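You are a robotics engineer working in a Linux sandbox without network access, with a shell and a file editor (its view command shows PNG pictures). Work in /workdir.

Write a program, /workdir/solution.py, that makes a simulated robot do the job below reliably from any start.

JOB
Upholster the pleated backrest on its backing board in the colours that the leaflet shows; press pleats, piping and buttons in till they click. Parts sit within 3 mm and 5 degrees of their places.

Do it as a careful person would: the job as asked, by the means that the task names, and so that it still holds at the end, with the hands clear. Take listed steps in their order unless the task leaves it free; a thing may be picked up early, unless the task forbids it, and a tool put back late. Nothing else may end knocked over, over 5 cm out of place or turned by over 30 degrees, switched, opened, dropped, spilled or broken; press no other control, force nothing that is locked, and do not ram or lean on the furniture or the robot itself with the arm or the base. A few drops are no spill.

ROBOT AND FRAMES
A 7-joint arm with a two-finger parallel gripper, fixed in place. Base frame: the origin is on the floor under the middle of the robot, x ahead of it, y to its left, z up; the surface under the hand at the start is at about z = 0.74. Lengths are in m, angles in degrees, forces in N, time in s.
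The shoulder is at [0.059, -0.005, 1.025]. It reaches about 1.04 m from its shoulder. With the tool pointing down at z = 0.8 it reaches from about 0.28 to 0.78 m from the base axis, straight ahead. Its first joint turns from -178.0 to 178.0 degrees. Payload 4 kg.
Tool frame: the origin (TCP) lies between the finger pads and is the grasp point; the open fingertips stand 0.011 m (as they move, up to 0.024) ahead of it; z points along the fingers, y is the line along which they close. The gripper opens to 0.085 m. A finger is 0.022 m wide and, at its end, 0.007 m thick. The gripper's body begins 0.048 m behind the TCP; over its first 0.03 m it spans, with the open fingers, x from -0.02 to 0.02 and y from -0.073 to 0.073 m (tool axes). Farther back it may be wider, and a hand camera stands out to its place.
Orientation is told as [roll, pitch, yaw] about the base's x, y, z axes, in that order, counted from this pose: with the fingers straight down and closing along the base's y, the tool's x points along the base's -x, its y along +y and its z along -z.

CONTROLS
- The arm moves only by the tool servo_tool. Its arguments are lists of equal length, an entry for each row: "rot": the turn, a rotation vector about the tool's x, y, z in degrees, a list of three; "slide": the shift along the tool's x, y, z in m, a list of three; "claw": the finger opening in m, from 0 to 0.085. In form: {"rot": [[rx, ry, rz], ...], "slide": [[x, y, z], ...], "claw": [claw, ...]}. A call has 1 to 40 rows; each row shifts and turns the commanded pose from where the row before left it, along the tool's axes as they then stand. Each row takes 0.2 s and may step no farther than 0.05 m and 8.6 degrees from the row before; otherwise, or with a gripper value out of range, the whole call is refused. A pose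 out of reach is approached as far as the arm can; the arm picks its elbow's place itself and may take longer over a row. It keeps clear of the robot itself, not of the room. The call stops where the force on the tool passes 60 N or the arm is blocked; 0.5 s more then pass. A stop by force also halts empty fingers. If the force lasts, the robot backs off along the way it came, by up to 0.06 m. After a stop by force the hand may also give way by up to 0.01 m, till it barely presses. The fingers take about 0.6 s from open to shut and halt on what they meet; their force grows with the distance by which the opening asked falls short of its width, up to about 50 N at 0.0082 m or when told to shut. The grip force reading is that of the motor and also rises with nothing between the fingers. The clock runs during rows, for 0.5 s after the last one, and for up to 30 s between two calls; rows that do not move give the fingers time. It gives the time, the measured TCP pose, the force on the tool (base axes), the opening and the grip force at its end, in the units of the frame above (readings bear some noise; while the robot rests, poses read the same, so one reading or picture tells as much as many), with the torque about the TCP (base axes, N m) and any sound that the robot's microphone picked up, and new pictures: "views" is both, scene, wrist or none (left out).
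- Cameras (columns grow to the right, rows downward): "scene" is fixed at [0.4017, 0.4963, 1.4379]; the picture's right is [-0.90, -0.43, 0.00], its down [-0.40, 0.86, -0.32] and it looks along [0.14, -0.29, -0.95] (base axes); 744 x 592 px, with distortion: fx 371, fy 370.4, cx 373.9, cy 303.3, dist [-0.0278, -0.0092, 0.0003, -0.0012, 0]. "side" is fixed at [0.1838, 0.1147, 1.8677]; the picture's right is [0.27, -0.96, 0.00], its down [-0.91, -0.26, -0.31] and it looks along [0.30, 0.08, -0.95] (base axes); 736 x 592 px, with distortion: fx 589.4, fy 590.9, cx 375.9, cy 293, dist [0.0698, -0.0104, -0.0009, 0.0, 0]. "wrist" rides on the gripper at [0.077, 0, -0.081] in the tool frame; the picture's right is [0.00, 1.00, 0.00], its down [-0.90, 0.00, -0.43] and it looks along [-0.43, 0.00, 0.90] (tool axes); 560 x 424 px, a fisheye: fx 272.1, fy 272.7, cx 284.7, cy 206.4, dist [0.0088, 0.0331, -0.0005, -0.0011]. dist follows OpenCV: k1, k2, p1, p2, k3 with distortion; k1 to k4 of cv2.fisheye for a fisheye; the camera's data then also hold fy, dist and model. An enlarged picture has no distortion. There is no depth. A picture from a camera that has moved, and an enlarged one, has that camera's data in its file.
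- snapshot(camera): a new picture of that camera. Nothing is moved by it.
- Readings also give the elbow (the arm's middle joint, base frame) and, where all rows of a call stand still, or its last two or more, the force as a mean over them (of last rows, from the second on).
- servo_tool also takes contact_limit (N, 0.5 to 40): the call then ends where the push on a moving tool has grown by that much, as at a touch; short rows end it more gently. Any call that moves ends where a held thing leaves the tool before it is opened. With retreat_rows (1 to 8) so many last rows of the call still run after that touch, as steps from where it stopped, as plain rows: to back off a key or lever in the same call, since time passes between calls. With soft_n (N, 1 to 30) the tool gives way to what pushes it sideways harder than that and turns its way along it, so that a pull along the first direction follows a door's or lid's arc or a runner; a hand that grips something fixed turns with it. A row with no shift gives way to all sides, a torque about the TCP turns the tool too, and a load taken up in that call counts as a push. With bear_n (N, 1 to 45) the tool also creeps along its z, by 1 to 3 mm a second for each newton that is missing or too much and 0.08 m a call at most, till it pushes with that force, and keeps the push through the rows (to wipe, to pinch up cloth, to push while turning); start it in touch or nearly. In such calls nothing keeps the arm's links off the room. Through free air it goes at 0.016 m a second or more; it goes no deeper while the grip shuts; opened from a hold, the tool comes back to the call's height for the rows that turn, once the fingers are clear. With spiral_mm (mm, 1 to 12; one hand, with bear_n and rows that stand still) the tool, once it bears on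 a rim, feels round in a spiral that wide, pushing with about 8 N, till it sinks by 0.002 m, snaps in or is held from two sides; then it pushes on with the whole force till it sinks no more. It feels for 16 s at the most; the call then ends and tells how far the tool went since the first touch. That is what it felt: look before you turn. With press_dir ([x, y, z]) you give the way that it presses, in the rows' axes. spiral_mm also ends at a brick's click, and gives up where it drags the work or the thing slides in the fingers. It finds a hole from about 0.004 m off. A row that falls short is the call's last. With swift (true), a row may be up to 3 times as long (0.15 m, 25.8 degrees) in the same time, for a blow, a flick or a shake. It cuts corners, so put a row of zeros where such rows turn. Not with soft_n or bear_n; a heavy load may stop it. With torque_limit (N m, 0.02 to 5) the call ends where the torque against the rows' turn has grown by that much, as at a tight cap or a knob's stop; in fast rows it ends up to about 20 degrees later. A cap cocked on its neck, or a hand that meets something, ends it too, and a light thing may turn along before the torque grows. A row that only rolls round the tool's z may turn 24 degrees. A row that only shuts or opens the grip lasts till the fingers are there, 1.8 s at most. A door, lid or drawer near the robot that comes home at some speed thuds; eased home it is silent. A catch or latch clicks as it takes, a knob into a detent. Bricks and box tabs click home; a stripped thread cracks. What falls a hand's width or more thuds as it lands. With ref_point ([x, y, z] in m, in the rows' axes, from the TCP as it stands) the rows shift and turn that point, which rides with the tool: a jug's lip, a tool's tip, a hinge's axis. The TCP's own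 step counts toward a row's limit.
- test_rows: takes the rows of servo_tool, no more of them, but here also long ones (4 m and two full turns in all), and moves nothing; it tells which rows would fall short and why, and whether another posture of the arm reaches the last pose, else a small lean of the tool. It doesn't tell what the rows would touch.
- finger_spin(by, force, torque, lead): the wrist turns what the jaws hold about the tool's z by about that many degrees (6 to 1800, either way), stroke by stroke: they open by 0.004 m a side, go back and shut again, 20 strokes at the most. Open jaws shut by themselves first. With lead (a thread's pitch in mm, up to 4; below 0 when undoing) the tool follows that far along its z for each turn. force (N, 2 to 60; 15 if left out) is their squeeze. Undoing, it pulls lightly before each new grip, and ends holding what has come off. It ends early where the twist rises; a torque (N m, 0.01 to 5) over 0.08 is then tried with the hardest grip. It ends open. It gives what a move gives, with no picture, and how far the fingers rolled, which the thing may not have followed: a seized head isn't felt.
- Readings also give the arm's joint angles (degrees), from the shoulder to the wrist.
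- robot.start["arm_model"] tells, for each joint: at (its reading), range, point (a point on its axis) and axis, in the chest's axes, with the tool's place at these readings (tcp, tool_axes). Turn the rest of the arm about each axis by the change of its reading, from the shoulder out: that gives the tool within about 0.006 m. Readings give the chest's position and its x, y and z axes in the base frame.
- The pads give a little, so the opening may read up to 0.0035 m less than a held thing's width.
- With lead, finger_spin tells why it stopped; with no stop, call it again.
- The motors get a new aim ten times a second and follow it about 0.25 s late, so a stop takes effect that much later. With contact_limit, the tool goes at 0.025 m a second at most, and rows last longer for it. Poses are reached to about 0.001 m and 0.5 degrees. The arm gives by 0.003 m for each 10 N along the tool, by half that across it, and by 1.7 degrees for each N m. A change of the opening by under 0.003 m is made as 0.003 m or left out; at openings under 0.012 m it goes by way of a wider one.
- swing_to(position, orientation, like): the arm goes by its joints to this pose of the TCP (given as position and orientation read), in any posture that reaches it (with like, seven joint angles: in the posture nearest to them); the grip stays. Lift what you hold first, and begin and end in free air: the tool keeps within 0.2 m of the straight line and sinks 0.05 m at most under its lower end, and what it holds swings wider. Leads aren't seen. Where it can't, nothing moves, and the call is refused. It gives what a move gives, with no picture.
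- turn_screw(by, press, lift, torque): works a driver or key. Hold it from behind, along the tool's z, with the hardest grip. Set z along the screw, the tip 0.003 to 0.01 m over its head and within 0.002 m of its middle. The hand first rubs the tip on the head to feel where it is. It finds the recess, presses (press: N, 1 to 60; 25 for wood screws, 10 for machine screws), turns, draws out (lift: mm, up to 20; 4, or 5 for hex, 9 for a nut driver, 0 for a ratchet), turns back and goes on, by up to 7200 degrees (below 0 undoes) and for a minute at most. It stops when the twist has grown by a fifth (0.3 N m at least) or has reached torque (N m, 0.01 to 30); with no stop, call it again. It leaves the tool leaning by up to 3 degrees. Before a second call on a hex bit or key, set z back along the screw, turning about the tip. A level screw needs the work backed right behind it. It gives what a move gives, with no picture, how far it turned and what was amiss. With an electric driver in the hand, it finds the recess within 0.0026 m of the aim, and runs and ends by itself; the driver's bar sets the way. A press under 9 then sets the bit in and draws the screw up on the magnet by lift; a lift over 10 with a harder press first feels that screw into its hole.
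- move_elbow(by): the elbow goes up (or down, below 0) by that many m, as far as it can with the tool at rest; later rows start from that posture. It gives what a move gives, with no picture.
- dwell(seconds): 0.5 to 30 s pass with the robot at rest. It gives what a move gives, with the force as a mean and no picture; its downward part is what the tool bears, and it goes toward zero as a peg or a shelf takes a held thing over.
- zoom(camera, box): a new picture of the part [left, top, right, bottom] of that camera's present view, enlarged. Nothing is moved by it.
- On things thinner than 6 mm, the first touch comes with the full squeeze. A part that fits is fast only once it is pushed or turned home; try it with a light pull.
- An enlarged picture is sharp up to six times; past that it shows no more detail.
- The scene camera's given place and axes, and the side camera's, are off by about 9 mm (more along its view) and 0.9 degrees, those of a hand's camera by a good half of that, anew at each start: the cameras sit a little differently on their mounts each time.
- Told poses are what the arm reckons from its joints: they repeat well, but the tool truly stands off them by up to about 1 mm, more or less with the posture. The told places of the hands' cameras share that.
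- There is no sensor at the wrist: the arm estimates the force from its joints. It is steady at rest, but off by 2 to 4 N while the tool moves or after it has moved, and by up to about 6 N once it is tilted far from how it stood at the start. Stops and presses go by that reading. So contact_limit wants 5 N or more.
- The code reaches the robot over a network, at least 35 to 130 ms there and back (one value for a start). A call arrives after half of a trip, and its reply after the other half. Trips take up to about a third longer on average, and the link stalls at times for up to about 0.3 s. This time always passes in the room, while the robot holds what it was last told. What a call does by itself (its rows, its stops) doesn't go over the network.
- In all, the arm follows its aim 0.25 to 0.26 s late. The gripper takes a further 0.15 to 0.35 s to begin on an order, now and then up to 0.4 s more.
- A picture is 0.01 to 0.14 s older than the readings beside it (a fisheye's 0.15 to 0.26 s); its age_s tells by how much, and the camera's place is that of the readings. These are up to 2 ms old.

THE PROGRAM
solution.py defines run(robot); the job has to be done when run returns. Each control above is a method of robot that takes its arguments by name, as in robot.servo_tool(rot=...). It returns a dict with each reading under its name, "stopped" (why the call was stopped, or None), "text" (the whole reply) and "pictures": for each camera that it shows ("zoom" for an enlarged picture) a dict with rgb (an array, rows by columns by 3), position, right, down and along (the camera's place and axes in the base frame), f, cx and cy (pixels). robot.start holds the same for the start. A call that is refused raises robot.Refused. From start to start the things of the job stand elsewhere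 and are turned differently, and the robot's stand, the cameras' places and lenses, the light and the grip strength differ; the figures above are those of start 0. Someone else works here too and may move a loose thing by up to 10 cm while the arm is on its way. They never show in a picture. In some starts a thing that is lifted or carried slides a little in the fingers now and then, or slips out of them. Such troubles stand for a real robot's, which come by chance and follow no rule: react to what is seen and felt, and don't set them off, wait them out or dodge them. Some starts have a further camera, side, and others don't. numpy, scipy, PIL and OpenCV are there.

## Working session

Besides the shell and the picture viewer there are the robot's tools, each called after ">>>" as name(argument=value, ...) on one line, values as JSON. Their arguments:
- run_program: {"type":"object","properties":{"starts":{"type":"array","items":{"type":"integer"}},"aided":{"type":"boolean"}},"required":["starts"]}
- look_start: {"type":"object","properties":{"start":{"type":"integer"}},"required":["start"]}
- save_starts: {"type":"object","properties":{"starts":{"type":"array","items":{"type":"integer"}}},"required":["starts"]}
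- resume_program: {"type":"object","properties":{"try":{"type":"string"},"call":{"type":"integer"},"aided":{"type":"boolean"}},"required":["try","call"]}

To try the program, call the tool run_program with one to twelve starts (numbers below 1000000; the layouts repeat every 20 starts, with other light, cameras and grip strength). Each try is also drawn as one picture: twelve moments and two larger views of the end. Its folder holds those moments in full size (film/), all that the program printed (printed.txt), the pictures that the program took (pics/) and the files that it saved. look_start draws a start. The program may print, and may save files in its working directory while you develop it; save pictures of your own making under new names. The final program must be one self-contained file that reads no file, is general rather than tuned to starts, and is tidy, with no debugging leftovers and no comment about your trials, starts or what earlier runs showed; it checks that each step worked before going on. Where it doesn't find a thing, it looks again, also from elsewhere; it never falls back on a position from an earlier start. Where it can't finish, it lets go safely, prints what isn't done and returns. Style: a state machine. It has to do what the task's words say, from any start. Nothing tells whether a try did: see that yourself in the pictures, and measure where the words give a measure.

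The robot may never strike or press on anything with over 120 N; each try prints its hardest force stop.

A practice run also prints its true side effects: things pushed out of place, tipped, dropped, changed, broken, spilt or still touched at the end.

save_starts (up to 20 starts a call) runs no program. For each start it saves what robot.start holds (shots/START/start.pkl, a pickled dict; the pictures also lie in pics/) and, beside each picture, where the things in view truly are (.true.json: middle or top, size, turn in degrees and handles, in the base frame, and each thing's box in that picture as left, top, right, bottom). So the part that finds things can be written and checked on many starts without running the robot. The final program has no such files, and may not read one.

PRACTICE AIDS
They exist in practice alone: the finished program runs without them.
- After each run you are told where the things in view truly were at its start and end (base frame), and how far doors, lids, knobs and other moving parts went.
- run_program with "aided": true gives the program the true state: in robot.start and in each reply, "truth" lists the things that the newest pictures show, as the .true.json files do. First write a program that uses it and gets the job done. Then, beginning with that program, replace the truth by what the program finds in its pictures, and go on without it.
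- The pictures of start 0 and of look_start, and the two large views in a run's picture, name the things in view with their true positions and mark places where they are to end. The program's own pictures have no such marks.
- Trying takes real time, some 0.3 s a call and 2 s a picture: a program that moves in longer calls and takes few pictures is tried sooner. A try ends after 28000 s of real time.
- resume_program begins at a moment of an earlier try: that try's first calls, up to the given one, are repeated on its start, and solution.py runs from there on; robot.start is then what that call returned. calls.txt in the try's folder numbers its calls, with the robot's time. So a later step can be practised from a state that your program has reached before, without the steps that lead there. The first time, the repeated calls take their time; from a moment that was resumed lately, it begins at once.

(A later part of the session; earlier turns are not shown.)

```bash
cd /workdir; cat src/k_job.py
```

```text
# ---------------------------------------------------------------------------------------------
# The job, as a state machine
# ---------------------------------------------------------------------------------------------

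SURVEY = [(0.15, 0.24), (0.15, 0.43), (-0.04, 0.43), (-0.04, 0.22), (-0.04, 0.0),
          (-0.04, -0.24), (-0.04, -0.48), (0.15, -0.48), (0.15, -0.26)]
MOST_SETBACKS, MOST_STEPS = 7, 24
PRESS_FORCE = 40
EDGE_ROOM = {"pleat": 0.02, "bolster": 0.01, "strip": 0.04, "button": 0.09}


class Job:
    """Each state is a method that returns the next state, or raises Trouble, which leads to recover."""

    def __init__(self, robot):
        self.robot, self.pilot = robot, Pilot(robot)
        self.arm, self.dice = self.pilot.arm, np.random.default_rng(1)
        self.bench = self.todo = None
        self.action = self.part = self.approach = self.plan = None
        self.seen = self.held = None
        self.setbacks = self.steps = self.snaps = 0

    def run(self):
        state = self.locate
        while state:
            note("==", state.__name__)  # DEV
            try:
                state = state()
            except (Trouble, self.robot.Refused) as trouble:
                print("Setback:", trouble)
                note("TROUBLE", trouble)  # DEV
                self.setbacks += 1
                state = self.recover if self.setbacks <= MOST_SETBACKS + 2 else self.report

    # Getting to know the bench

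    def locate(self):
        """Finds the board roughly, in the fixed cameras' pictures and the hand camera's."""
        pictures = list(self.robot.start["pictures"].values())
        if self.setbacks:
            self.arm.move(turn(Z, self.dice.uniform(-30, 30)) @ raised(self.arm.tool, 1.1 - self.arm.tool[2, 3]))
            pictures = [self.robot.snapshot(camera=name)["pictures"][name] for name in self.robot.start["pictures"]]
        board = spot_board([View(picture) for picture in pictures])
        if board is None:
            raise Trouble("the backing board is not in sight")
        self.bench = Bench(board)
        return self.calibrate

    def jitter(self):
        """A sideways step that makes a repeated look a different one."""
        return self.dice.uniform(-0.05, 0.05, 3) * [1, 1, 0] * (self.setbacks > 0)

    def view_board(self, side, distance):
        bench = self.bench
        side = bench.frame[:3, :3] @ side
        self.pilot.travel(bench, self.pilot.vantage(bench, bench.board.centre, distance, [side], 0.22 * distance * side + self.jitter() / 2))
        return self.pilot.close_view(apply(bench.frame, 1.2 * BOARD_HOLES))

    def view_bench(self, stops):
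        bench, views = self.bench, []
        sides = [bench.frame[:3, :3] @ unit([1, y, 0]) for y in (0, 1, -1)]
        for x, y in stops:
            self.pilot.travel(bench, self.pilot.vantage(bench, apply(bench.frame, [x, y, 0]) + self.jitter(), 0.33, sides), claw=OPEN)
            views.append(self.pilot.wide_view())
        return views

    def calibrate(self):
        """Tours the bench; measures the camera's mounting and the board's place, and finds the parts."""
        pilot = self.pilot
        way = 1 if self.arm.tool[:3, 0] @ self.bench.frame[:3, 1] > 0 else -1
        close = [self.view_board(way * Y, 0.265)]
        views = self.view_bench(SURVEY[::way][:4])
        close.append(self.view_board(X, 0.235))
        views += self.view_bench(SURVEY[::way][4:])
        close.append(self.view_board(-way * Y, 0.265))
        keep("survey", dict(shots=[(t, dict(v.__dict__, layers={}, rgb=v.rgb.astype(np.uint8))) for t, vs in (("cal", close), ("survey", views)) for v in vs], board=self.bench.frame, start=self.robot.start))  # DEV
        fitted, tint = calibrate(close + views, self.bench.frame), table_chroma(views)
        if fitted is None or tint is None:
            raise Trouble("the board's holes could not be made out")
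        pilot.mount, pilot.tint, self.bench = fitted[0], tint, Bench(fitted[1])
        self.bench.table = table_top([pilot.develop(view) for view in views], self.bench.frame)
        pilot.table = coarse_plane(self.bench.frame, TABLE_Z)[self.bench.table]
        self.bench.take_stock([pilot.develop(view) for view in views])
        keep_state(self, "stock")  # DEV
        return self.read

    def read(self):
        """Reads the pleats' colours off the leaflet."""
        bench, pilot = self.bench, self.pilot
        away, along = bench.frame[:3, :2].T
        for y, half in ((-0.1, 0.075), (-0.1, 0.13), (0.0, 0.13), (0.1, 0.13)):
            target = apply(bench.leaflet.frame, [0.025, y, 0.043])
            pilot.travel(bench, pilot.vantage(bench, target, 0.24, [self.arm.tool[:3, 0], away], self.jitter() - 0.11 * away))
            colours = read_leaflet(pilot.close_view(target + half * np.array([along, -along])), bench.leaflet)
            if colours:
                print("The leaflet shows:", ", ".join(colours))
                self.todo, self.setbacks = places(bench.frame, colours), 0
                return self.choose
        raise Trouble("the leaflet could not be read")

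    def survey(self):
        """Tours the bench again and finds what is loose on it."""
        way = 1 if apply(inverse(self.bench.frame), self.arm.tool[:3, 3])[1] > 0 else -1
        views = self.view_bench(SURVEY[::way])
        self.bench.take_stock(views)
        keep_state(self, "stock", views)  # DEV
        return self.choose

    # Taking a part

    def choose(self):
        """Decides what to do next, and has a close look at the part first."""
        if not self.todo:
            return self.finish
        self.steps += 1
        if self.steps > MOST_STEPS:
            self.setbacks = MOST_SETBACKS
            raise Trouble("no headway is being made")
        self.action, self.part, self.approach, self.plan = plan_step(self.bench, self.arm, self.todo[0], self.seen)
        note("STEP", len(self.todo), self.action, self.part.kind, self.part.centre, self.plan and {k: v for k, v in getattr(self.plan[0], "__dict__", {}).items() if k != "tool"}, self.approach[:3, 2])  # DEV
        if self.part is not self.seen:
            return self.look
        self.seen, self.snaps = None, self.arm.snaps
        return {"seat": self.seat, "push": self.push}.get(self.action, self.grip)

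    def look(self):
        """Finds out exactly how the chosen part and its neighbours lie."""
        bench = self.bench
        views = two_views(self.pilot, bench, self.part, self.approach)
        keep_state(self, "look", views)  # DEV
        bench.loose.remove(self.part)
        part, sure = find_again(views, bench, self.part)
        if part is None:
            raise Trouble(f"a {self.part.kind} is no longer where it was")
        bench.stands = refit_neighbours(views, bench.stands, part)
        bench.loose = refit_neighbours(views, bench.loose, part) + [part]
        self.seen = part if sure else None
        return self.choose

    def grip(self):
        """Takes the part, lifts it and looks how it is held."""
        arm, (grasp,) = self.arm, self.plan
        if self.pilot.lower(self.bench, grasp.tool, claw=grasp.opening) > 0.004:
            raise Trouble(f"the fingers met something on their way to a {self.part.kind}")
        arm.set_fingers(0)
        if abs(arm.gap - grasp.width) > 0.004:
            raise Trouble(f"the fingers did not close on the {self.part.kind}")
        self.bench.loose.remove(self.part)
        self.held = squared(self.part, arm.tool)
        self.lift()
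        self.check_hold(far=0.06 * (self.part.kind != "button"))
        return self.carry if self.action == "place" else self.park

    def lift(self):
        """Lifts the held part, but not over the table's edge: from there it is first brought inward."""
        arm, low = self.arm, raised(self.arm.aim, 0.008)
        inward = way_inward(self.bench, low, arm.gap, self.load(), EDGE_ROOM[self.part.kind])
        if inward:
            note("inward", len(inward), inward[-1][:3, 3] - low[:3, 3])  # DEV
            arm.run([low] + inward, contact_limit=10)
        arm.step((low[2, 3] + 0.047 - arm.aim[2, 3]) * Z, step=0.012, rest=1)

    def load(self):
        return apply(self.held, self.part.points)

    def holding(self):
        return self.held is not None and abs(self.arm.gap - self.plan[0].width) < 0.005 and self.arm.gap > 0.002

    def check_hold(self, far=0.0, shaded=False, also=()):
        """Makes sure that the part is in the hand and measures how it lies there.  Gives the view."""
        if not self.holding():
            raise Trouble(f"the {self.part.kind} slipped out of the fingers")
        view = self.pilot.close_view(np.r_[apply(self.arm.tool, self.load()), np.reshape(also, (-1, 3))], 80)
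        keep_state(self, "hand", [view])  # DEV
        if shaded:
            view.admit_shade()
        part = in_hand(view, self.part.at(self.arm.tool @ self.held), far)
        if part and part.kind == "bolster":
            part = by_its_holes(view, part) or part
        if part is not None:
            self.held = inverse(self.arm.tool) @ part.frame
        elif self.action == "place":
            raise Trouble(f"the {self.part.kind} cannot be made out in the hand")
        return view

    def release(self, opening, away):
        self.arm.set_fingers(opening)
        self.held = None
        self.arm.step(away, step=0.015)

    # Making a part easier to take

    def park(self):
        """Puts the held part down on a free spot of the table."""
        place = next(place for place in self.todo if place.like(self.part))
        opening = self.arm.gap + 0.012
        plan = plan_parking(self.bench, self.arm, self.part, place, self.held, opening)
        if plan is None:
            raise Trouble(f"there is no room to put a {self.part.kind} down")
        self.pilot.lower(self.bench, plan[0], self.load(), beyond=0.001)
        if not self.holding():
            raise Trouble(f"the {self.part.kind} slipped out of the fingers")
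        self.release(opening, 0.03 * Z)
        self.bench.loose.append(plan[1])
        return self.choose

    def push(self):
        """Pushes the part to where the fingers can get at it."""
        first, last, pushed = self.plan
        self.pilot.hover(self.bench, first, claw=0)
        self.shove(first, last, 15)
        self.bench.loose[self.bench.loose.index(self.part)] = pushed
        return self.choose

    def shove(self, first, last, limit):
        self.arm.feel(first)
        if self.arm.tool[2, 3] > first[2, 3] + 0.003:
            raise Trouble(f"the fingers met something beside a {self.part.kind}")
        self.arm.feel(last, limit)
        back = shift(0.003 * unit(first[:3, 3] - last[:3, 3])) @ self.arm.aim
        self.arm.run([back, raised(back, 0.025)])

    # Fitting a part

    def entry(self, place):
        found = entry(self.bench.relief(), self.arm, place, self.held, self.plan[0].width, self.arm.tool)
        return found and found[1]

    def carry(self):
        """Brings the part over its place and looks once more how it is held."""
        place = self.todo[0]
        tool = self.entry(place)
        if tool is None:
            return self.park
        self.pilot.hover(self.bench, tool, self.load())
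        if place.kind == "button":
            return self.insert_button
        self.check_hold()
        return self.insert

    def insert(self):
        """Lowers a pleat, strip or bolster into its place and lets go of it."""
        arm, place = self.arm, self.todo[0]
        tool = self.entry(place)
        if tool is None:
            return self.park
        opening = self.plan[0].width + 2 * RELEASE_SLACK[place.kind]
        self.part = self.part.at(tool @ self.held)
        if self.part.frame[2, 2] < 0.95:
            self.tip_in(tool, opening)
        elif self.pilot.lower(self.bench, tool, self.load(), beyond=0.004) > 0.012:
            raise Trouble(f"the {place.kind} met something on its way in")
        else:
            if place.kind == "pleat":
                self.press_held()
            self.release(opening, 0.045 * Z)
        if place.kind == "strip":
            return self.seat
        return self.record if place.kind == "pleat" and arm.snaps > self.snaps else self.press

    def press_held(self):
        """Presses the held pleat onto its studs, feeling round for them if it does not click."""
        arm = self.arm
        arm.bear(PRESS_FORCE)
        if arm.snaps == self.snaps and (arm.tool @ self.held)[2, 3] > self.todo[0].centre[2] + 0.0028:
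            arm.bear(PRESS_FORCE, spiral_mm=5)

    def tip_in(self, tool, opening):
        """Sets a strip that is held by its end into its gap aslant, and draws the fingers off that end."""
        arm, strip = self.arm, self.part.frame
        self.pilot.lower(self.bench, shift(0.014 * strip[:3, 2]) @ tool, self.load())
        arm.feel(tool)
        if arm.miss(tool) > 0.008:
            raise Trouble("the strip met something on its way in")
        arm.step(0.004 * strip[:3, 2], claw=opening + 0.004, rest=3)
        self.held = None
        end = apply(inverse(strip), tool[:3, 3])[0]
        arm.feel(shift(np.sign(end) * (0.087 - abs(end)) * strip[:3, 0]) @ arm.aim, 8)
        arm.step(0.04 * Z)

    def seat(self):
        """Pushes a strip along its gap till it drops into the channel."""
        place = self.todo[0]
        out = apply(inverse(place.frame), self.part.centre)[0]
        if self.part in self.bench.loose:
            self.bench.loose.remove(self.part)
        run_up = out + 0.018 * np.sign(out)
        first = upright_tool(self.bench, self.arm, place.frame @ shift(run_up + np.sign(out) * (place.half[0] + 0.0108), 0, 0.0125))
        self.pilot.hover(self.bench, raised(first, 0.025), claw=0)
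        self.shove(first, shift(-run_up * place.frame[:3, 0]) @ first, 8)
        return self.press

    def insert_button(self):
        """Feeds the button's shank into its hole in the bolster, correcting by sight where the tip misses it."""
        arm, place = self.arm, self.todo[0]
        mouth = raised(place.frame, BOLSTER_TOP - place.centre[2])
        view = self.check_hold(shaded=True, also=mouth[:3, 3] + 0.01 * np.r_[np.eye(3), -np.eye(3)])
        hole = hole_near(view, mouth, 0.008)
        if hole is None:
            raise Trouble("a bolster's hole is not where it should be")
        note("hole off", arm.tool[:3, :3].T @ (hole - mouth[:3, 3]) * 1000, (hole - mouth[:3, 3]) * 1000)  # DEV
        place = place.at(shift(hole - mouth[:3, 3]) @ place.frame)
        for _ in range(4):
            tool = self.entry(place)
            if tool is None:
                return self.park
            if self.pilot.lower(self.bench, tool, self.load()) < 0.015:
                self.release(self.plan[0].width + 2 * RELEASE_SLACK["button"], -0.035 * arm.tool[:3, 2])
                return self.press
            view = self.check_hold(shaded=True)
            tip = apply(arm.tool @ self.held, SHANK_TIP)
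            self.held = inverse(arm.tool) @ shift(on_level(view, tip, BOLSTER_TOP) - tip) @ arm.tool @ self.held
            note("tip", (tip - hole) * 1000, (on_level(view, tip, BOLSTER_TOP) - hole) * 1000)  # DEV
        raise Trouble("a button's shank did not find its hole")

    def press(self):
        """Presses the part home with shut fingers, and checks its height and its click."""
        arm, place = self.arm, self.todo[0]
        clicks = place.kind != "bolster"
        for x in (0,) if clicks else (-0.13, 0.13):
            tool = upright_tool(self.bench, arm, place.frame @ shift(x, 0, place.pieces[0].high[2]))
            self.pilot.hover(self.bench, raised(tool, 0.018), claw=0)
            arm.feel(raised(tool, -0.008), slack=0.0115)
            high = arm.tool[2, 3] - tool[2, 3]
            if 0.0025 < high < 0.009 and place.kind != "button":
                arm.bear(PRESS_FORCE, spiral_mm=4)
            if abs(arm.tool[2, 3] - tool[2, 3]) < 0.004 and arm.snaps == self.snaps:
                arm.bear(PRESS_FORCE if clicks else 20)
                if clicks and arm.snaps == self.snaps:
                    arm.step(-0.006 * Z, step=0.002, rest=2)
            note("pressed", high * 1000, (arm.tool[2, 3] - tool[2, 3]) * 1000, arm.snaps - self.snaps)  # DEV
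            home = abs(arm.tool[2, 3] - tool[2, 3]) < 0.0025 and (arm.snaps > self.snaps or not clicks)
            arm.step(0.045 * Z)
            if not home:
                raise Trouble(f"the {place.kind} did not go home")
        return self.record

    def record(self):
        place = self.todo.pop(0)
        self.bench.placed.append(place)
        self.setbacks = self.steps = 0
        self.approach = None
        keep_state(self, "done")  # DEV
        return self.choose

    # Troubles, and the end

    def recover(self):
        """Puts down what the hand holds, gets the hand free and looks over the bench afresh."""
        arm = self.arm
        if self.approach is not None:
            arm.failed.append(self.approach)
        if self.holding():
            load, self.held = self.load(), None
            arm.step(0.03 * Z)
            self.pilot.lower(self.bench, self.approach, load)
        self.held = self.seen = self.approach = None
        if arm.gap < OPEN - 0.012:
            arm.set_fingers(arm.gap + 0.008)
        arm.step(max(0, 0.86 - arm.tool[2, 3]) * Z, step=0.02)
        if self.setbacks > MOST_SETBACKS:
            return self.finish
        return self.locate if self.pilot.tint is None else self.read if self.todo is None else self.survey

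    def finish(self):
        """Takes the open hand well clear of the work."""
        if self.bench is not None:
            self.pilot.travel(self.bench, self.pilot.vantage(self.bench, self.bench.board.centre, 0.36, [self.bench.frame[:3, 0]]), claw=OPEN)
        return self.report

    def report(self):
        if self.todo is None:
            print("Not done: no part has been fitted.")
        elif self.todo:
            print("Not done:", ", ".join(f"{place.colour} {place.kind}" for place in self.todo))
        else:
            print("The backrest is done.")


def run(robot):
    Job(robot).run()
```

```bash
cd /workdir; cat src/j_look.py src/i_plan.py
```

```text
# ---------------------------------------------------------------------------------------------
# Close looks: at the leaflet, at a part before it is taken, and at a part in the hand
# ---------------------------------------------------------------------------------------------

def read_leaflet(view, leaflet):
    """The pleats' colours along the board's y, as the leaflet's plan from above shows them between its
    four red lines; None if this view does not tell."""
    points = plane(leaflet.frame @ turn(Y, -60), np.arange(0, 0.11, 0.0005), np.arange(-0.235, 0.235, 0.0005))
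    shown = {colour: cv2.blur(view.sample(view.layers[colour], points), (3, 40)) for colour in ("red", "blue", "teal")}
    shown["white"] = view.shows(points) - np.max(list(shown.values()), 0)
    best = (0.3, None, None)
    for pitch in range(22, 46):
        comb = [np.roll(shown["red"], -(k * pitch // 2), 1) for k in range(-4, 5)]
        score = cv2.blur(np.min(comb[1::2], 0) - np.max(comb[::2], 0), (1, 15))
        if score.max() > best[0]:
            best = score.max(), np.unravel_index(score.argmax(), score.shape), pitch
    if best[1] is None:
        return None
    _, (row, column), pitch = best

    def clarity(colours):
        return min(shown[colour][row].take(column + (k - 2) * pitch + np.arange(-5, 6), mode="clip").mean()
                   for k, colour in enumerate(colours))

    colours = max(itertools.permutations([colour for kind, colour, count in KIT for _ in range(count) if kind == "pleat"]), key=clarity)
    note("leaflet", best, colours, clarity(colours))  # DEV
    return colours if clarity(colours) > 0.35 else None


def screened(relief, eye, thing):
    """The share of the thing that the relief hides from this eye."""
    points = thing.clouds()[0][::5] + 0.003 * Z
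    rays = points[:, None] + np.linspace(0.03, 0.5, 25)[:, None] * (eye - points)[:, None]
    return (relief.under(rays) > rays[..., 2]).any(1).mean()


def two_views(pilot, bench, thing, tool):
    """A wide view of the thing from aside, and a close one from just behind this tool pose."""
    behind = tool @ shift(0, 0, -HOVER)
    second = ((behind @ CAMERA_ON_TOOL)[:3, 3] - thing.centre) * [1, 1, 0]
    asides = [0.06 * turn(Z, yaw)[:3, 0] for yaw in range(0, 360, 45)]
    aside = min(asides, key=lambda aside: screened(bench.relief(thing), thing.centre + aside + 0.2 * Z, thing)
                - 4 * min(0.1, np.linalg.norm(aside - second)) + 0.1 * unit(aside) @ unit(thing.centre))
    side = unit((tool[:3, 0] + tool[:3, 2]) * [1, 1, 0] if tool[2, 0] > 0.3 else tool[:3, 0] * [1, 1, 0])
    sides = [turn(Z, yaw)[:3, :3] @ side for yaw in (0, 50, -50, 100, -100, 180)]
    pilot.travel(bench, pilot.vantage(bench, thing.centre, 0.2, sides, aside), claw=OPEN)
    views = [pilot.wide_view()]
    pilot.hover(bench, behind, claw=OPEN)
    return views + [pilot.close_view(apply(thing.frame, thing.points), 80)]


def find_again(views, bench, thing):
    """The thing as these views show it, where it was thought to be or nearby; None if it is gone.
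    The bench does not list it."""
    patch = pose(thing.clouds()[0].mean(0), level_axes(thing))
    found = best_fit(views, [thing, *guesses(views[0], views, thing.kind, thing.colour, patch, bench)])
    note("refit", thing.kind, (found.centre - thing.centre) * 1000, "up", found.frame[2, :3], "z", found.centre[2], [evidence([v], found) for v in views])  # DEV
    if evidence(views, found)[1] > 0.5 and own_share(views[-1], found, []) > 0.5:
        return found, True
    nearby = sorted(find_things(views, bench, thing.kind, thing.colour), key=lambda other: np.linalg.norm(other.centre - thing.centre))
    return (nearby or [None])[0], False


def refit_neighbours(views, things, thing):
    """These things, with those that lie close to this one fitted anew where the views bear that out."""
    def refitted(other):
        if not other.spans(thing.centre, thing.half[0] + 0.05):
            return other
        moved = slide_fit(views, other, 0.005)
        return moved if evidence(views, moved)[0] > max(5, evidence(views, other)[0] + 2) else other

    return [refitted(other) for other in things]


def squared(thing, tool):
    """The thing's frame in the tool's, once the jaws have centred it and turned it square."""
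    held = inverse(tool) @ thing.frame
    across = held[1, :3] * ([0, 0, 1] if abs(held[1, 2]) > 0.7 else [thing.kind == "button", 1, 0])
    across, along = held[:3, :3] @ unit(across), held[:3, 2 if thing.kind == "button" else 0]
    pivot = held[:3, 3] + along * (along @ (0.015 * Z - held[:3, 3]))
    held = turn_about(pivot, np.cross(across, Y), angle_between(across, Y)) @ held
    return shift(0, -held[1, 3], 0) @ held


def in_hand(view, thing, far=0.0):
    """The held thing as the view shows it: much as expected, unless it has clearly slid in the fingers
    or was caught up to so far off along its length.  None if it is not to be seen."""
    axes, pads = view.tool[:3, :3], apply(view.tool, 0.015 * Z)
    steady = fit([view], thing, (1.5, 0.5, 0.7, 3, 1, 1), axes, 0.004)
    starts = [shift(way * thing.frame[:3, 0]) for way in np.arange(-far, far + 0.001, 0.012)]
    starts += [shift(axes @ [x, 0, z]) for x in (-0.006, 0, 0.006) for z in (0, 0.007, 0.014)]
    starts += [turn_about(pads, axes[:, 1], swing) for swing in (-25, -12, 12, 25)]
    slid = max((fit([view], thing.at(start @ thing.frame), (6, 0.7, 5, 5, 8, 1.5), axes, 0.008) for start in starts),
               key=lambda other: evidence([view], other)[0] - 100 * apart(other.frame, thing.frame))
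    note("in hand", thing.kind, [(axes.T @ (t.centre - thing.centre) * 1000, np.degrees(rotation_between(view.tool, t.frame @ inverse(thing.frame) @ view.tool)).round(1), np.round(evidence([view], t), 2)) for t in (steady, slid)])  # DEV
    best = slid if evidence([view], slid)[0] > 1.1 * max(0, evidence([view], steady)[0]) + 4 else steady
    return best if evidence([view], best)[1] > 0.2 else None


def hole_near(view, frame, within):
    """The hole in the frame's plane that is nearest to its origin, or None."""
    return min(dark_spots(view, frame, np.zeros(3), within), key=lambda spot: np.linalg.norm(spot - frame[:3, 3]), default=None)


def by_its_holes(view, bolster):
    """The bolster shifted along itself so that the hole in best view lies where that is seen; or None."""
    holes = [bolster.frame @ shift(x, 0, bolster.pieces[0].high[2]) for x in (-0.1, 0, 0.1)]
    along = bolster.frame[:3, 0]
    hole = min(holes, key=lambda hole: abs(along @ (hole[:3, 3] - view.camera[:3, 3]) + 0.02 * along @ view.tool[:3, 0]))
    spots = [spot - hole[:3, 3] for spot in dark_spots(view, hole, np.zeros(3), 0.05)]
    spots = [spot for spot in spots if abs(spot @ bolster.frame[:3, 1]) < 0.003]
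    note("holes", np.array(spots) * 1000)  # DEV
    return bolster.at(shift(along * (along @ spots[0])) @ bolster.frame) if spots else None


# ---------------------------------------------------------------------------------------------
# Planning how to take a part and where the hand has to bring it
# ---------------------------------------------------------------------------------------------

PLEAT_PITCH = 0.062
SLACKS = [(0.007, 0.005, 0.0), (0.004, 0.003, 0.3), (0.0025, 0.002, 1.0), (0.0015, 0.001, 2.5)]
RELEASE_SLACK = {"pleat": 0.0035, "bolster": 0.002, "strip": 0.004, "button": 0.007}
MOST_DROP = {"pleat": 0.008, "bolster": 0.014, "strip": 0.016, "button": 0.012}
STRIP_LEAN, SHANK_OUT, SHANK_TIP = 33, 0.018, (0, 0, -0.052)


def places(board, colours):
    """Every part in its place, in the leaflet's order; colours are the pleats', along the board's y."""
    def part(kind, colour, x, y, z, yaw=0):
        return Thing(kind, colour, board @ shift(x, y, z) @ turn(Z, yaw))

    return ([part("pleat", colours[k + 2], 0, k * PLEAT_PITCH, 0.018) for k in (0, 1, -1, 2, -2)]
            + [part("strip", "red", 0, k * PLEAT_PITCH, 0.0165) for k in (1.5, 0.5, -0.5, -1.5)]
            + [part("bolster", "white", x, 0, 0.02, 90) for x in (0.098, -0.098)]
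            + [part("button", "blue", x, y, 0.0443) for x, y, _ in BOARD_HOLES[::-1]])


class Grasp:
    """A tool pose that pinches a thing.  give: how far it may rise; final: whether it serves for placing;
    skew: by how much the fingers close askew to the thing, as seen from above."""

    def __init__(self, tool, width, give, cost, final=False, skew=0):
        self.tool, self.width, self.give, self.final, self.skew = tool, width, give, final, skew
        self.cost, self.opening = cost + (skew / 18) ** 2, None


def pinch(thing, contacts, toward, pitch, roll, depth):
    """The tool pose, and the width, for pinching two contact points given in the thing's frame.  The camera
    is on the side of toward, the fingers point that way by pitch, and their tips pass the contacts by depth."""
    first, second = apply(thing.frame, contacts)
    forward = np.array([first[1] - second[1], second[0] - first[0], 0])
    axes = frame_from(np.zeros(3), forward * np.sign(forward @ toward), -Z) @ turn(X, roll) @ turn(Y, pitch)
    width, deeper = np.abs((second - first) @ axes[:3, 1:3])
    return shift((first + second) / 2) @ axes @ shift(0, 0, deeper / 2 + depth - tip_reach(width)), width


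def long_pinches(thing):
    """Grasps across a pleat, bolster or strip, however it lies."""
    upright, sideways = thing.frame[2, 2] > 0.75, abs(thing.frame[2, 2]) < 0.75
    height, by_end = thing.pieces[0].high[2], sideways and thing.kind == "strip"
    if sideways:
        contacts, depth, give = np.array([-height * Z, height * Z]), 0.004, 0.0035
    else:
        depth, give = {"pleat": (0.01, 0.009), "bolster": (0.0025, 0.005), "strip": (0.003, 0.002)}[thing.kind]
        level = height - (0.004 if thing.kind == "strip" else 0.011) if upright else 0
        contacts = np.array([-thing.half[1] * Y, thing.half[1] * Y]) + level * Z
    offsets = {"pleat": (0.02, 0.04, 0.055), "bolster": (0.031, 0.062, 0.093), "strip": (0.025, 0.045, 0.056, 0.063)}[thing.kind]
    for side, pitch, roll in itertools.product((-1, 1), (0, 15, -15, 30, -30, 45, -45, 55, -55), range(-24, 25, 8)):
        tool, width = pinch(thing, contacts, side * thing.frame[:3, 0], pitch, roll, depth)
        tool = tool @ shift(0.008 * np.clip(pitch / 30, -1, 1), 0, 0)
        askew = abs(90 - angle_between(tool[:3, 2], thing.frame[:3, :3] @ (contacts[1] - contacts[0])))
        if askew >= 25:
            continue
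        for offset in (0, *offsets, *np.negative(offsets)):
            final = askew < 12 and abs(offset) > 0.05 if by_end else askew < 5 and upright and abs(offset) < 0.7 * thing.half[0]
            cost = (pitch / 30) ** 2 + (askew / 16) ** 2 + 10 * abs(offset) * (not by_end or not final)
            there = shift(offset * thing.frame[:3, 0]) @ tool
            yield Grasp(there, width, give, cost, final and abs(pitch) < 50)
            if by_end and abs(pitch) > 20 and abs(offset) < 0.05:
                for skew in (-30, -15, 15, 30):
                    yield Grasp(turn_about(apply(thing.frame, offset * X), Z, skew) @ there, width, give, cost, skew=skew)


def button_pinches(thing):
    """Grasps of a button: across its head, across its shank, or over its head from top to underside."""
    shank = -thing.frame[:3, 2]
    if shank[2] < -0.8:
        for yaw, pitch in itertools.product(range(0, 360, 15), (0, 20, 40, -20)):
            spun = thing.at(thing.frame @ turn(Z, yaw))
            tool, width = pinch(spun, [-0.011 * Y, 0.011 * Y], spun.frame[:3, 0], pitch, 0, 0.003)
            yield Grasp(tool, width, 0.002 + 0.0001 * abs(pitch), (pitch / 30) ** 2, True)
        return
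    level = thing.at(frame_from(thing.centre, Z, -shank))
    for side, pitch, roll, skew in itertools.product(
            (1, -1), (41, 52, 30, 20, 10, 0, -10, -20, -30, -45), (0, -12, 12, -24, 24), (0, -15, 15, -30, 30)):
        final = side > 0 and pitch > 25 and not skew
        cost, about = ((pitch - 41 * final) / 30) ** 2 + (roll / 18) ** 2, turn_about(thing.centre, shank, roll)
        tool = about @ pinch(level, [-0.011 * Y, 0.011 * Y], side * shank, side * pitch, 0, 0.0075)[0]
        yield Grasp(turn_about(thing.centre, Z, skew) @ tool @ shift(0.004 * final, 0, 0), 0.022, 0.007, cost, final, skew)
        for down in (0.02, 0.036) if abs(roll) < 20 else ():
            tool = about @ pinch(level, [[0, -0.003, -down], [0, 0.003, -down]], side * shank, pitch, 0, 0.004)[0]
            yield Grasp(turn_about(thing.centre + down * shank, Z, skew) @ tool @ shift(0.008 * np.clip(pitch / 30, -1, 1), 0, 0),
                        0.006, 0.0025, cost + 0.5 + 20 * down, skew=skew)
        tool = pinch(level, [[0.005, 0, -0.004], [0.005, 0, 0.0073]], side * level.frame[:3, 1], 0, roll / 2, 0.001)[0]
        if abs(skew) < 20:
            yield Grasp(turn_about(thing.centre, Z, skew) @ turn_about(thing.centre, shank, pitch) @ tool,
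                        0.012, 0.0015, cost + 2.5, skew=skew)


def with_room(relief, own, grasp):
    """The grasp with the opening, and at the height, that leave the fingers most room; or None."""
    width, best = grasp.width, None
    least = relief.rise(grasp.tool, width, 0.001) + 0.001
    while grasp.skew and least < grasp.give and own.rise(raised(grasp.tool, max(least, 0)), width + 0.003, 0) > 0:
        width += 0.003
        if width > OPEN - 0.014:
            return None
    for slack, margin, penalty in SLACKS[::-1] if least < grasp.give else ():
        rise = max(0, least, relief.rise(grasp.tool, width + 2 * slack, margin) + 0.001)
        cost = grasp.cost + penalty + 0.6 * rise / grasp.give
        if rise >= grasp.give:
            break
        if best is None or cost < best.cost:
            best = copy.copy(grasp)
            best.tool, best.opening, best.cost = raised(grasp.tool, rise), width + 2 * slack, cost
    return best


def grasps(relief, arm, thing, final):
    """Yields the grasps for which there is room around the thing, the safest first."""
    own = relief.only(thing)
    queue = []
    for grasp in (button_pinches if thing.kind == "button" else long_pinches)(thing):
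        if (grasp.final or not final) and arm.model.can_land(grasp.tool):
            grasp.cost += arm.reluctance(grasp.tool)
            heapq.heappush(queue, (grasp.cost, len(queue), grasp))
    while queue:
        _, number, grasp = heapq.heappop(queue)
        if grasp.opening is not None:
            yield grasp
        elif grasp := with_room(relief, own, grasp):
            heapq.heappush(queue, (grasp.cost, number, grasp))


def entry_frames(place, held):
    """The part's frames at which the hand may let it go into its place, each with a cost.
    held is the part's frame in the tool's."""
    if place.kind == "button":
        return [(raised(place.frame, SHANK_OUT) @ turn(Z, yaw), 0) for yaw in range(0, 360, 20)]
    ways = [place.frame, place.frame @ turn(Z, 180)]
    if place.kind != "strip":
        return [(way, 0) for way in ways]
    if abs(held[1, 2]) < 0.7:
        return [(way @ shift(out, 0, 0), 0) for way in ways for out in (-0.005, 0.005)]
    end = np.sign(inverse(held)[0, 3])
    return [(way @ shift(end * out, -0.00035 * side, 0.0077) @ turn(X, -side * STRIP_LEAN) @ shift(0, 0, 0.0165), 20 * out)
            for way in ways for side in (-1, 1) for out in (0.03, 0.038, 0.046)]


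def entry(relief, arm, place, held, width, start):
    """(cost, tool pose) for letting the held thing go into its place, coming from the pose start; or None."""
    options = []
    for frame, cost in entry_frames(place, held):
        tool = frame @ inverse(held)
        leaning = angle_between(frame[:3, 2], Z) > 10
        rise = max(0, relief.rise(tool, width + 2 * RELEASE_SLACK[place.kind], 0.001))
        if tool[2, 2] < -0.25 and rise <= (0 if leaning else MOST_DROP[place.kind]) and arm.model.can_land(tool):
            inward = unit((arm.model.shoulder - tool[:3, 3]) * [1, 1, 0]) @ tool[:3, 2]
            cost += 60 * rise + 0.5 * max(0, inward) + 0.4 * np.linalg.norm(rotation_between(start, tool)) ** 0.3
            options.append((cost, raised(tool, rise)))
    return easiest(arm, options)


def plan_placing(relief, arm, thing, place):
    """(cost, grasp) for taking the thing straight to its place, or None."""
    best = None
    for grasp in itertools.islice(grasps(relief, arm, thing, True), 40):
        if best is not None and grasp.cost + 0.5 > best[0]:
            break
        into = entry(relief, arm, place, inverse(grasp.tool) @ thing.frame, grasp.width, grasp.tool)
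        onto = into and easiest(arm, [(grasp.cost + into[0], grasp.tool)])
        if onto and (best is None or onto[0] < best[0]):
            best = onto[0], grasp
    return best


def plan_taking(relief, arm, thing):
    """(cost, grasp) of the safest grasp of any sort, or None."""
    best = easiest(arm, [(grasp.cost, grasp.tool, grasp) for grasp in itertools.islice(grasps(relief, arm, thing, False), 25)])
    return best and best[::2]


def way_inward(bench, tool, opening, load, wanted):
    """Level tool poses that lead a load round whatever is in the way till it is so far inside the table's
    edge, or as far as may be; none if it is there already."""
    if bench.edge_room(apply(tool, load)).min() > wanted:
        return []
    half, relief = 30, bench.relief()
    shifts = plane(np.eye(4), *[np.arange(-half, half + 1) * 0.005] * 2)[:, :, None]
    carried, fingers, body = (apply(tool, points) + shifts for points in (load, finger_points(round(1000 * opening)), HAND_BODY))
    hits = [sum((relief.under(points, margin + extra) > points[..., 2]).sum(-1)
                for points, extra in ((carried, 0), (fingers, 0), (body, 0.005))) for margin in (0, 0.005)]
    room = np.minimum(bench.edge_room(carried).min(-1), wanted)
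    toll = np.where((hits[0] > hits[0][half, half]) | (room < room[half, half] - 0.007), np.inf, 0.001 + 0.0005 * hits[1])
    cost = np.full(toll.shape, np.inf)
    for _ in range(2 * half):
        cost[half, half] = 0
        cost = np.minimum(cost, toll + ndimage.grey_erosion(cost, structure=-0.0004 * np.array([[1, 0, 1], [0, 0, 0], [1, 0, 1]])))
    cell = np.unravel_index((cost - room).argmin(), cost.shape)
    path = []
    while cost[cell] > 0:
        path.insert(0, shift(shifts[cell]) @ tool)
        around = [tuple(near) for near in np.clip(grid(*[[-1, 0, 1]] * 2).reshape(-1, 2) + cell, 0, 2 * half)]
        cell = min(around, key=lambda near: cost[near])
    return path


def free_spots(bench, arm, thing):
    """Points of the table with room around them and in easy reach, the best first."""
    points = coarse_plane(bench.frame, TABLE_Z)
    free = bench.table & (bench.relief(thing).under(points) < TABLE_Z + 0.002)
    room = ndimage.distance_transform_edt(free) * COARSE * CELL
    away = np.linalg.norm((points - arm.model.shoulder)[..., :2], axis=-1)
    cost = (0.6 * np.linalg.norm(points - thing.centre, axis=-1) + 0.6 * np.linalg.norm(points - bench.frame[:3, 3], axis=-1)
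            + 3 * np.abs(away - 0.5) - 12 * np.minimum(room, 0.07))
    cost[room < 0.03] = np.inf
    spots = []
    while np.isfinite(cost).any() and len(spots) < 10:
        spots.append(points[np.unravel_index(cost.argmin(), cost.shape)])
        cost[np.linalg.norm(points - spots[-1], axis=-1) < 0.04] = np.inf
    return spots


def lies_free(bench, thing, moved, margin):
    """Whether the thing, moved so, is on the table and clear of everything else."""
    points = apply(moved.frame, thing.points)
    return (np.mean(bench.edge_room(points) > 0) > 0.9
            and np.mean(bench.relief(thing).under(points, margin) > moved.heights()[0] + 0.008) < 0.02)


def toppled(thing):
    return thing.kind in ("pleat", "bolster") and thing.frame[2, 2] < 0.75


def righted(thing):
    """The turn with which a part is put down: as it lay, or rolled so that it falls toward its base."""
    if thing.kind == "button" and thing.frame[2, 2] > 0.8:
        return turn(thing.frame[:3, 1], 50) @ pose(axes=thing.frame[:3, :3])
    roll = np.sign(thing.frame[2, 1]) * 58 * toppled(thing)
    return pose(axes=thing.frame[:3, :3]) @ turn(X, -roll)


def plan_parking(bench, arm, thing, place, held, opening):
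    """(tool pose, thing) for putting the held thing down on a free spot from which it can be taken well."""
    relief, found = bench.relief(thing), []
    for rank, spot in enumerate(free_spots(bench, arm, thing)):
        options = []
        for yaw in range(-180, 180, 30):
            parked = thing.at(turn(Z, yaw) @ righted(thing))
            parked = parked.at(shift(spot - apply(parked.frame, thing.points).mean(0)) @ parked.frame).resting_on(TABLE_Z)
            tool = parked.frame @ inverse(held)
            rise = max(0, relief.rise(tool, opening, 0.005) + 0.001)
            if rise < 0.008 and lies_free(bench, thing, parked, 0.016) and (ease := easiest(arm, [(0, tool)], 1)):
                options.append((ease[0] + abs(yaw) / 300 + 150 * rise + 0.1 * rank, raised(tool, rise), parked))
        for cost, tool, parked in sorted(options, key=lambda option: option[0])[:5]:
            plan = (0,) if toppled(thing) else plan_placing(relief, arm, parked, place)
            found.append((cost + (plan[0] if plan else 10), tool, parked))
            if plan and plan[0] < 1.5:
                break
        if found and min(option[0] for option in found) < 2 + 0.3 * rank:
            break
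    return min(found, key=lambda option: option[0])[1:] if found else None


def stroke(bench, arm, thing, contact, direction, distance):
    """(cost, first pose, last pose) for pushing the thing so far at the contact point with shut fingers, or None."""
    (bottom, top), options = thing.heights(), []
    outward = unit((contact - arm.model.shoulder) * [1, 1, 0])
    for yaw, lean in itertools.product(range(0, 360, 90), (0, 15, 30, 45, 58)):
        tool = turn(np.cross(outward, Z), lean) @ turn(Z, yaw) @ frame_from(np.zeros(3), direction, -Z)
        tool = shift(contact - tip_reach(0) * tool[:3, 2]) @ tool
        tool = raised(tool, bottom + 0.0015 - apply(tool, finger_points(0))[:, 2].min())
        fingers = apply(tool, finger_points(0))
        ahead = ((fingers[fingers[:, 2] < top] - contact) @ direction).max()
        path = np.array([shift(direction * (way - ahead)) @ tool for way in np.linspace(-0.004, distance, 12)])
        rise = max(0, bench.relief(thing).rise(path, 0, 0.002).max() + 0.001)
        if rise < 0.5 * (top - bottom) and arm.model.can_land(path[0]) and arm.model.can_land(path[-1]):
            options.append(((lean / 40) ** 2 + 150 * rise + arm.reluctance(path[0]), raised(path[0], rise), raised(path[-1], rise)))
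    return easiest(arm, options)


def shoves(thing):
    """Ways to push a thing along or across: (contact point, direction, offset from its middle)."""
    along = unit(thing.frame[:3, 2 if thing.kind == "button" else 0] * [1, 1, 0])
    cloud = np.concatenate(thing.clouds()) - thing.centre
    for direction in along, -along:
        yield thing.centre + direction * (cloud @ direction).min(), direction, 0
        across = np.cross(Z, direction)
        for offset in (0,) if thing.kind == "button" else (0, -0.75 * thing.half[0], 0.75 * thing.half[0]):
            yield thing.centre + offset * direction + across * (cloud @ across).min(), across, offset


def shoved(thing, direction, offset, distance):
    """The thing after a push across it: straight on at its middle, else swung about a point beyond that."""
    if not offset:
        return thing.at(shift(distance * direction) @ thing.frame)
    beyond = -np.sign(offset) * 0.4 * thing.half[0]
    pivot = thing.centre + beyond * np.cross(direction, Z)
    return thing.at(turn_about(pivot, Z, np.degrees(np.arctan(distance / (offset - beyond)))) @ thing.frame)


def plan_pushing(bench, arm, thing):
    """(cost, first pose, last pose, thing after it) of a push that frees the thing or brings it nearer, or None."""
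    def distance_of(part):
        return np.linalg.norm((apply(part.frame, part.points) - arm.model.shoulder)[:, :2], axis=1).min()

    options = []
    for contact, direction, offset in shoves(thing):
        for distance in (0.025, 0.05, 0.075, 0.11):
            steps = [shoved(thing, direction, offset, way) for way in np.linspace(0.012, distance + 0.005, 6)]
            push = all(lies_free(bench, thing, step, 0) for step in steps) and stroke(bench, arm, thing, contact, direction, distance)
            if not push:
                break
            plan = plan_taking(bench.relief(thing), arm, steps[-1])
            gain = distance_of(thing) - distance_of(steps[-1])
            if plan or gain > 0.015:
                options.append((push[0] + (plan[0] if plan else 14 - 20 * gain) + 5 * distance, *push[1:], steps[-1]))
            if plan and plan[0] < 1:
                break
    return min(options, key=lambda option: option[0], default=None)


def blocks(thing, place):
    """Whether the thing lies where this part, or the fingers that bring it, have to go."""
    points = apply(inverse(place.frame) @ thing.frame, thing.points)
    return bool(np.all(np.abs(points[:, :2]) < place.half[:2] + 0.012, 1).any())


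def in_groove(strip, place):
    """Whether a strip stands in the gap where it belongs, however far out of it lengthwise."""
    there = inverse(place.frame) @ strip.frame
    return (strip.kind == "strip" and abs(there[0, 0]) > 0.98 and there[2, 2] > 0.8
            and np.all(np.abs(there[:3, 3]) < [0.06, 0.006, 0.012]))


def plan_step(bench, arm, place, favourite):
    """What to do next toward filling this place: (action, part, first tool pose, plan)."""
    spares = [part for part in bench.loose if part.like(place)]
    blockers = [part for part in bench.loose if blocks(part, place)]
    if not spares:
        raise Trouble(f"no {place.colour} {place.kind} is in sight")
    options = []

    def consider(action, part, plan, penalty):
        if plan:
            first = plan[1] if action == "push" else plan[1].tool
            options.append((plan[0] + penalty - 1.5 * (part is favourite), action, part, first, plan[1:]))

    def nothing_below(cost):
        return all(option[0] > cost for option in options)

    for part in spares:
        if blockers == [part] and in_groove(part, place):
            return "seat", part, upright_tool(bench, arm, place.frame), None
        if blockers in ([], [part]):
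            consider("place", part, plan_placing(bench.relief(part), arm, part, place), 0)
    parts = [part for part in blockers if part not in spares] or blockers or spares
    for part in parts if nothing_below(4.5) else ():
        consider("park", part, plan_taking(bench.relief(part), arm, part), 4)
    for part in parts if nothing_below(8) else ():
        consider("push", part, plan_pushing(bench, arm, part), 6)
    for part, other in itertools.product(parts, bench.loose) if nothing_below(12) else ():
        if other not in parts and other.spans(part.centre, 0.1) and plan_taking(bench.relief(part, other), arm, part):
            consider("park", other, plan_taking(bench.relief(other), arm, other), 9)
    note("options", [(round(float(o[0]), 1), o[1], o[2].kind, o[2].centre[:2].round(3).tolist()) for o in options])  # DEV
    if not options:
        raise Trouble(f"the hand cannot get at a {parts[0].kind}")
    return min(options, key=lambda option: option[0])[1:]


def upright_tool(bench, arm, frame):
    """The better upright tool pose that has its x along the frame's and its shut fingertips on the origin."""
    tools = [frame_from(frame[:3, 3] + tip_reach(0) * Z, side * frame[:3, 0], -Z) for side in (1, -1)]
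    costs = [0.2 * np.linalg.norm(rotation_between(arm.tool, tool)) + 5 * (bench.relief().overlap(tool, HAND_BODY, 0.015) > 0)
             for tool in tools]
    best = easiest(arm, zip(costs, tools), np.inf)
    return best[1] if best else tools[0]
```

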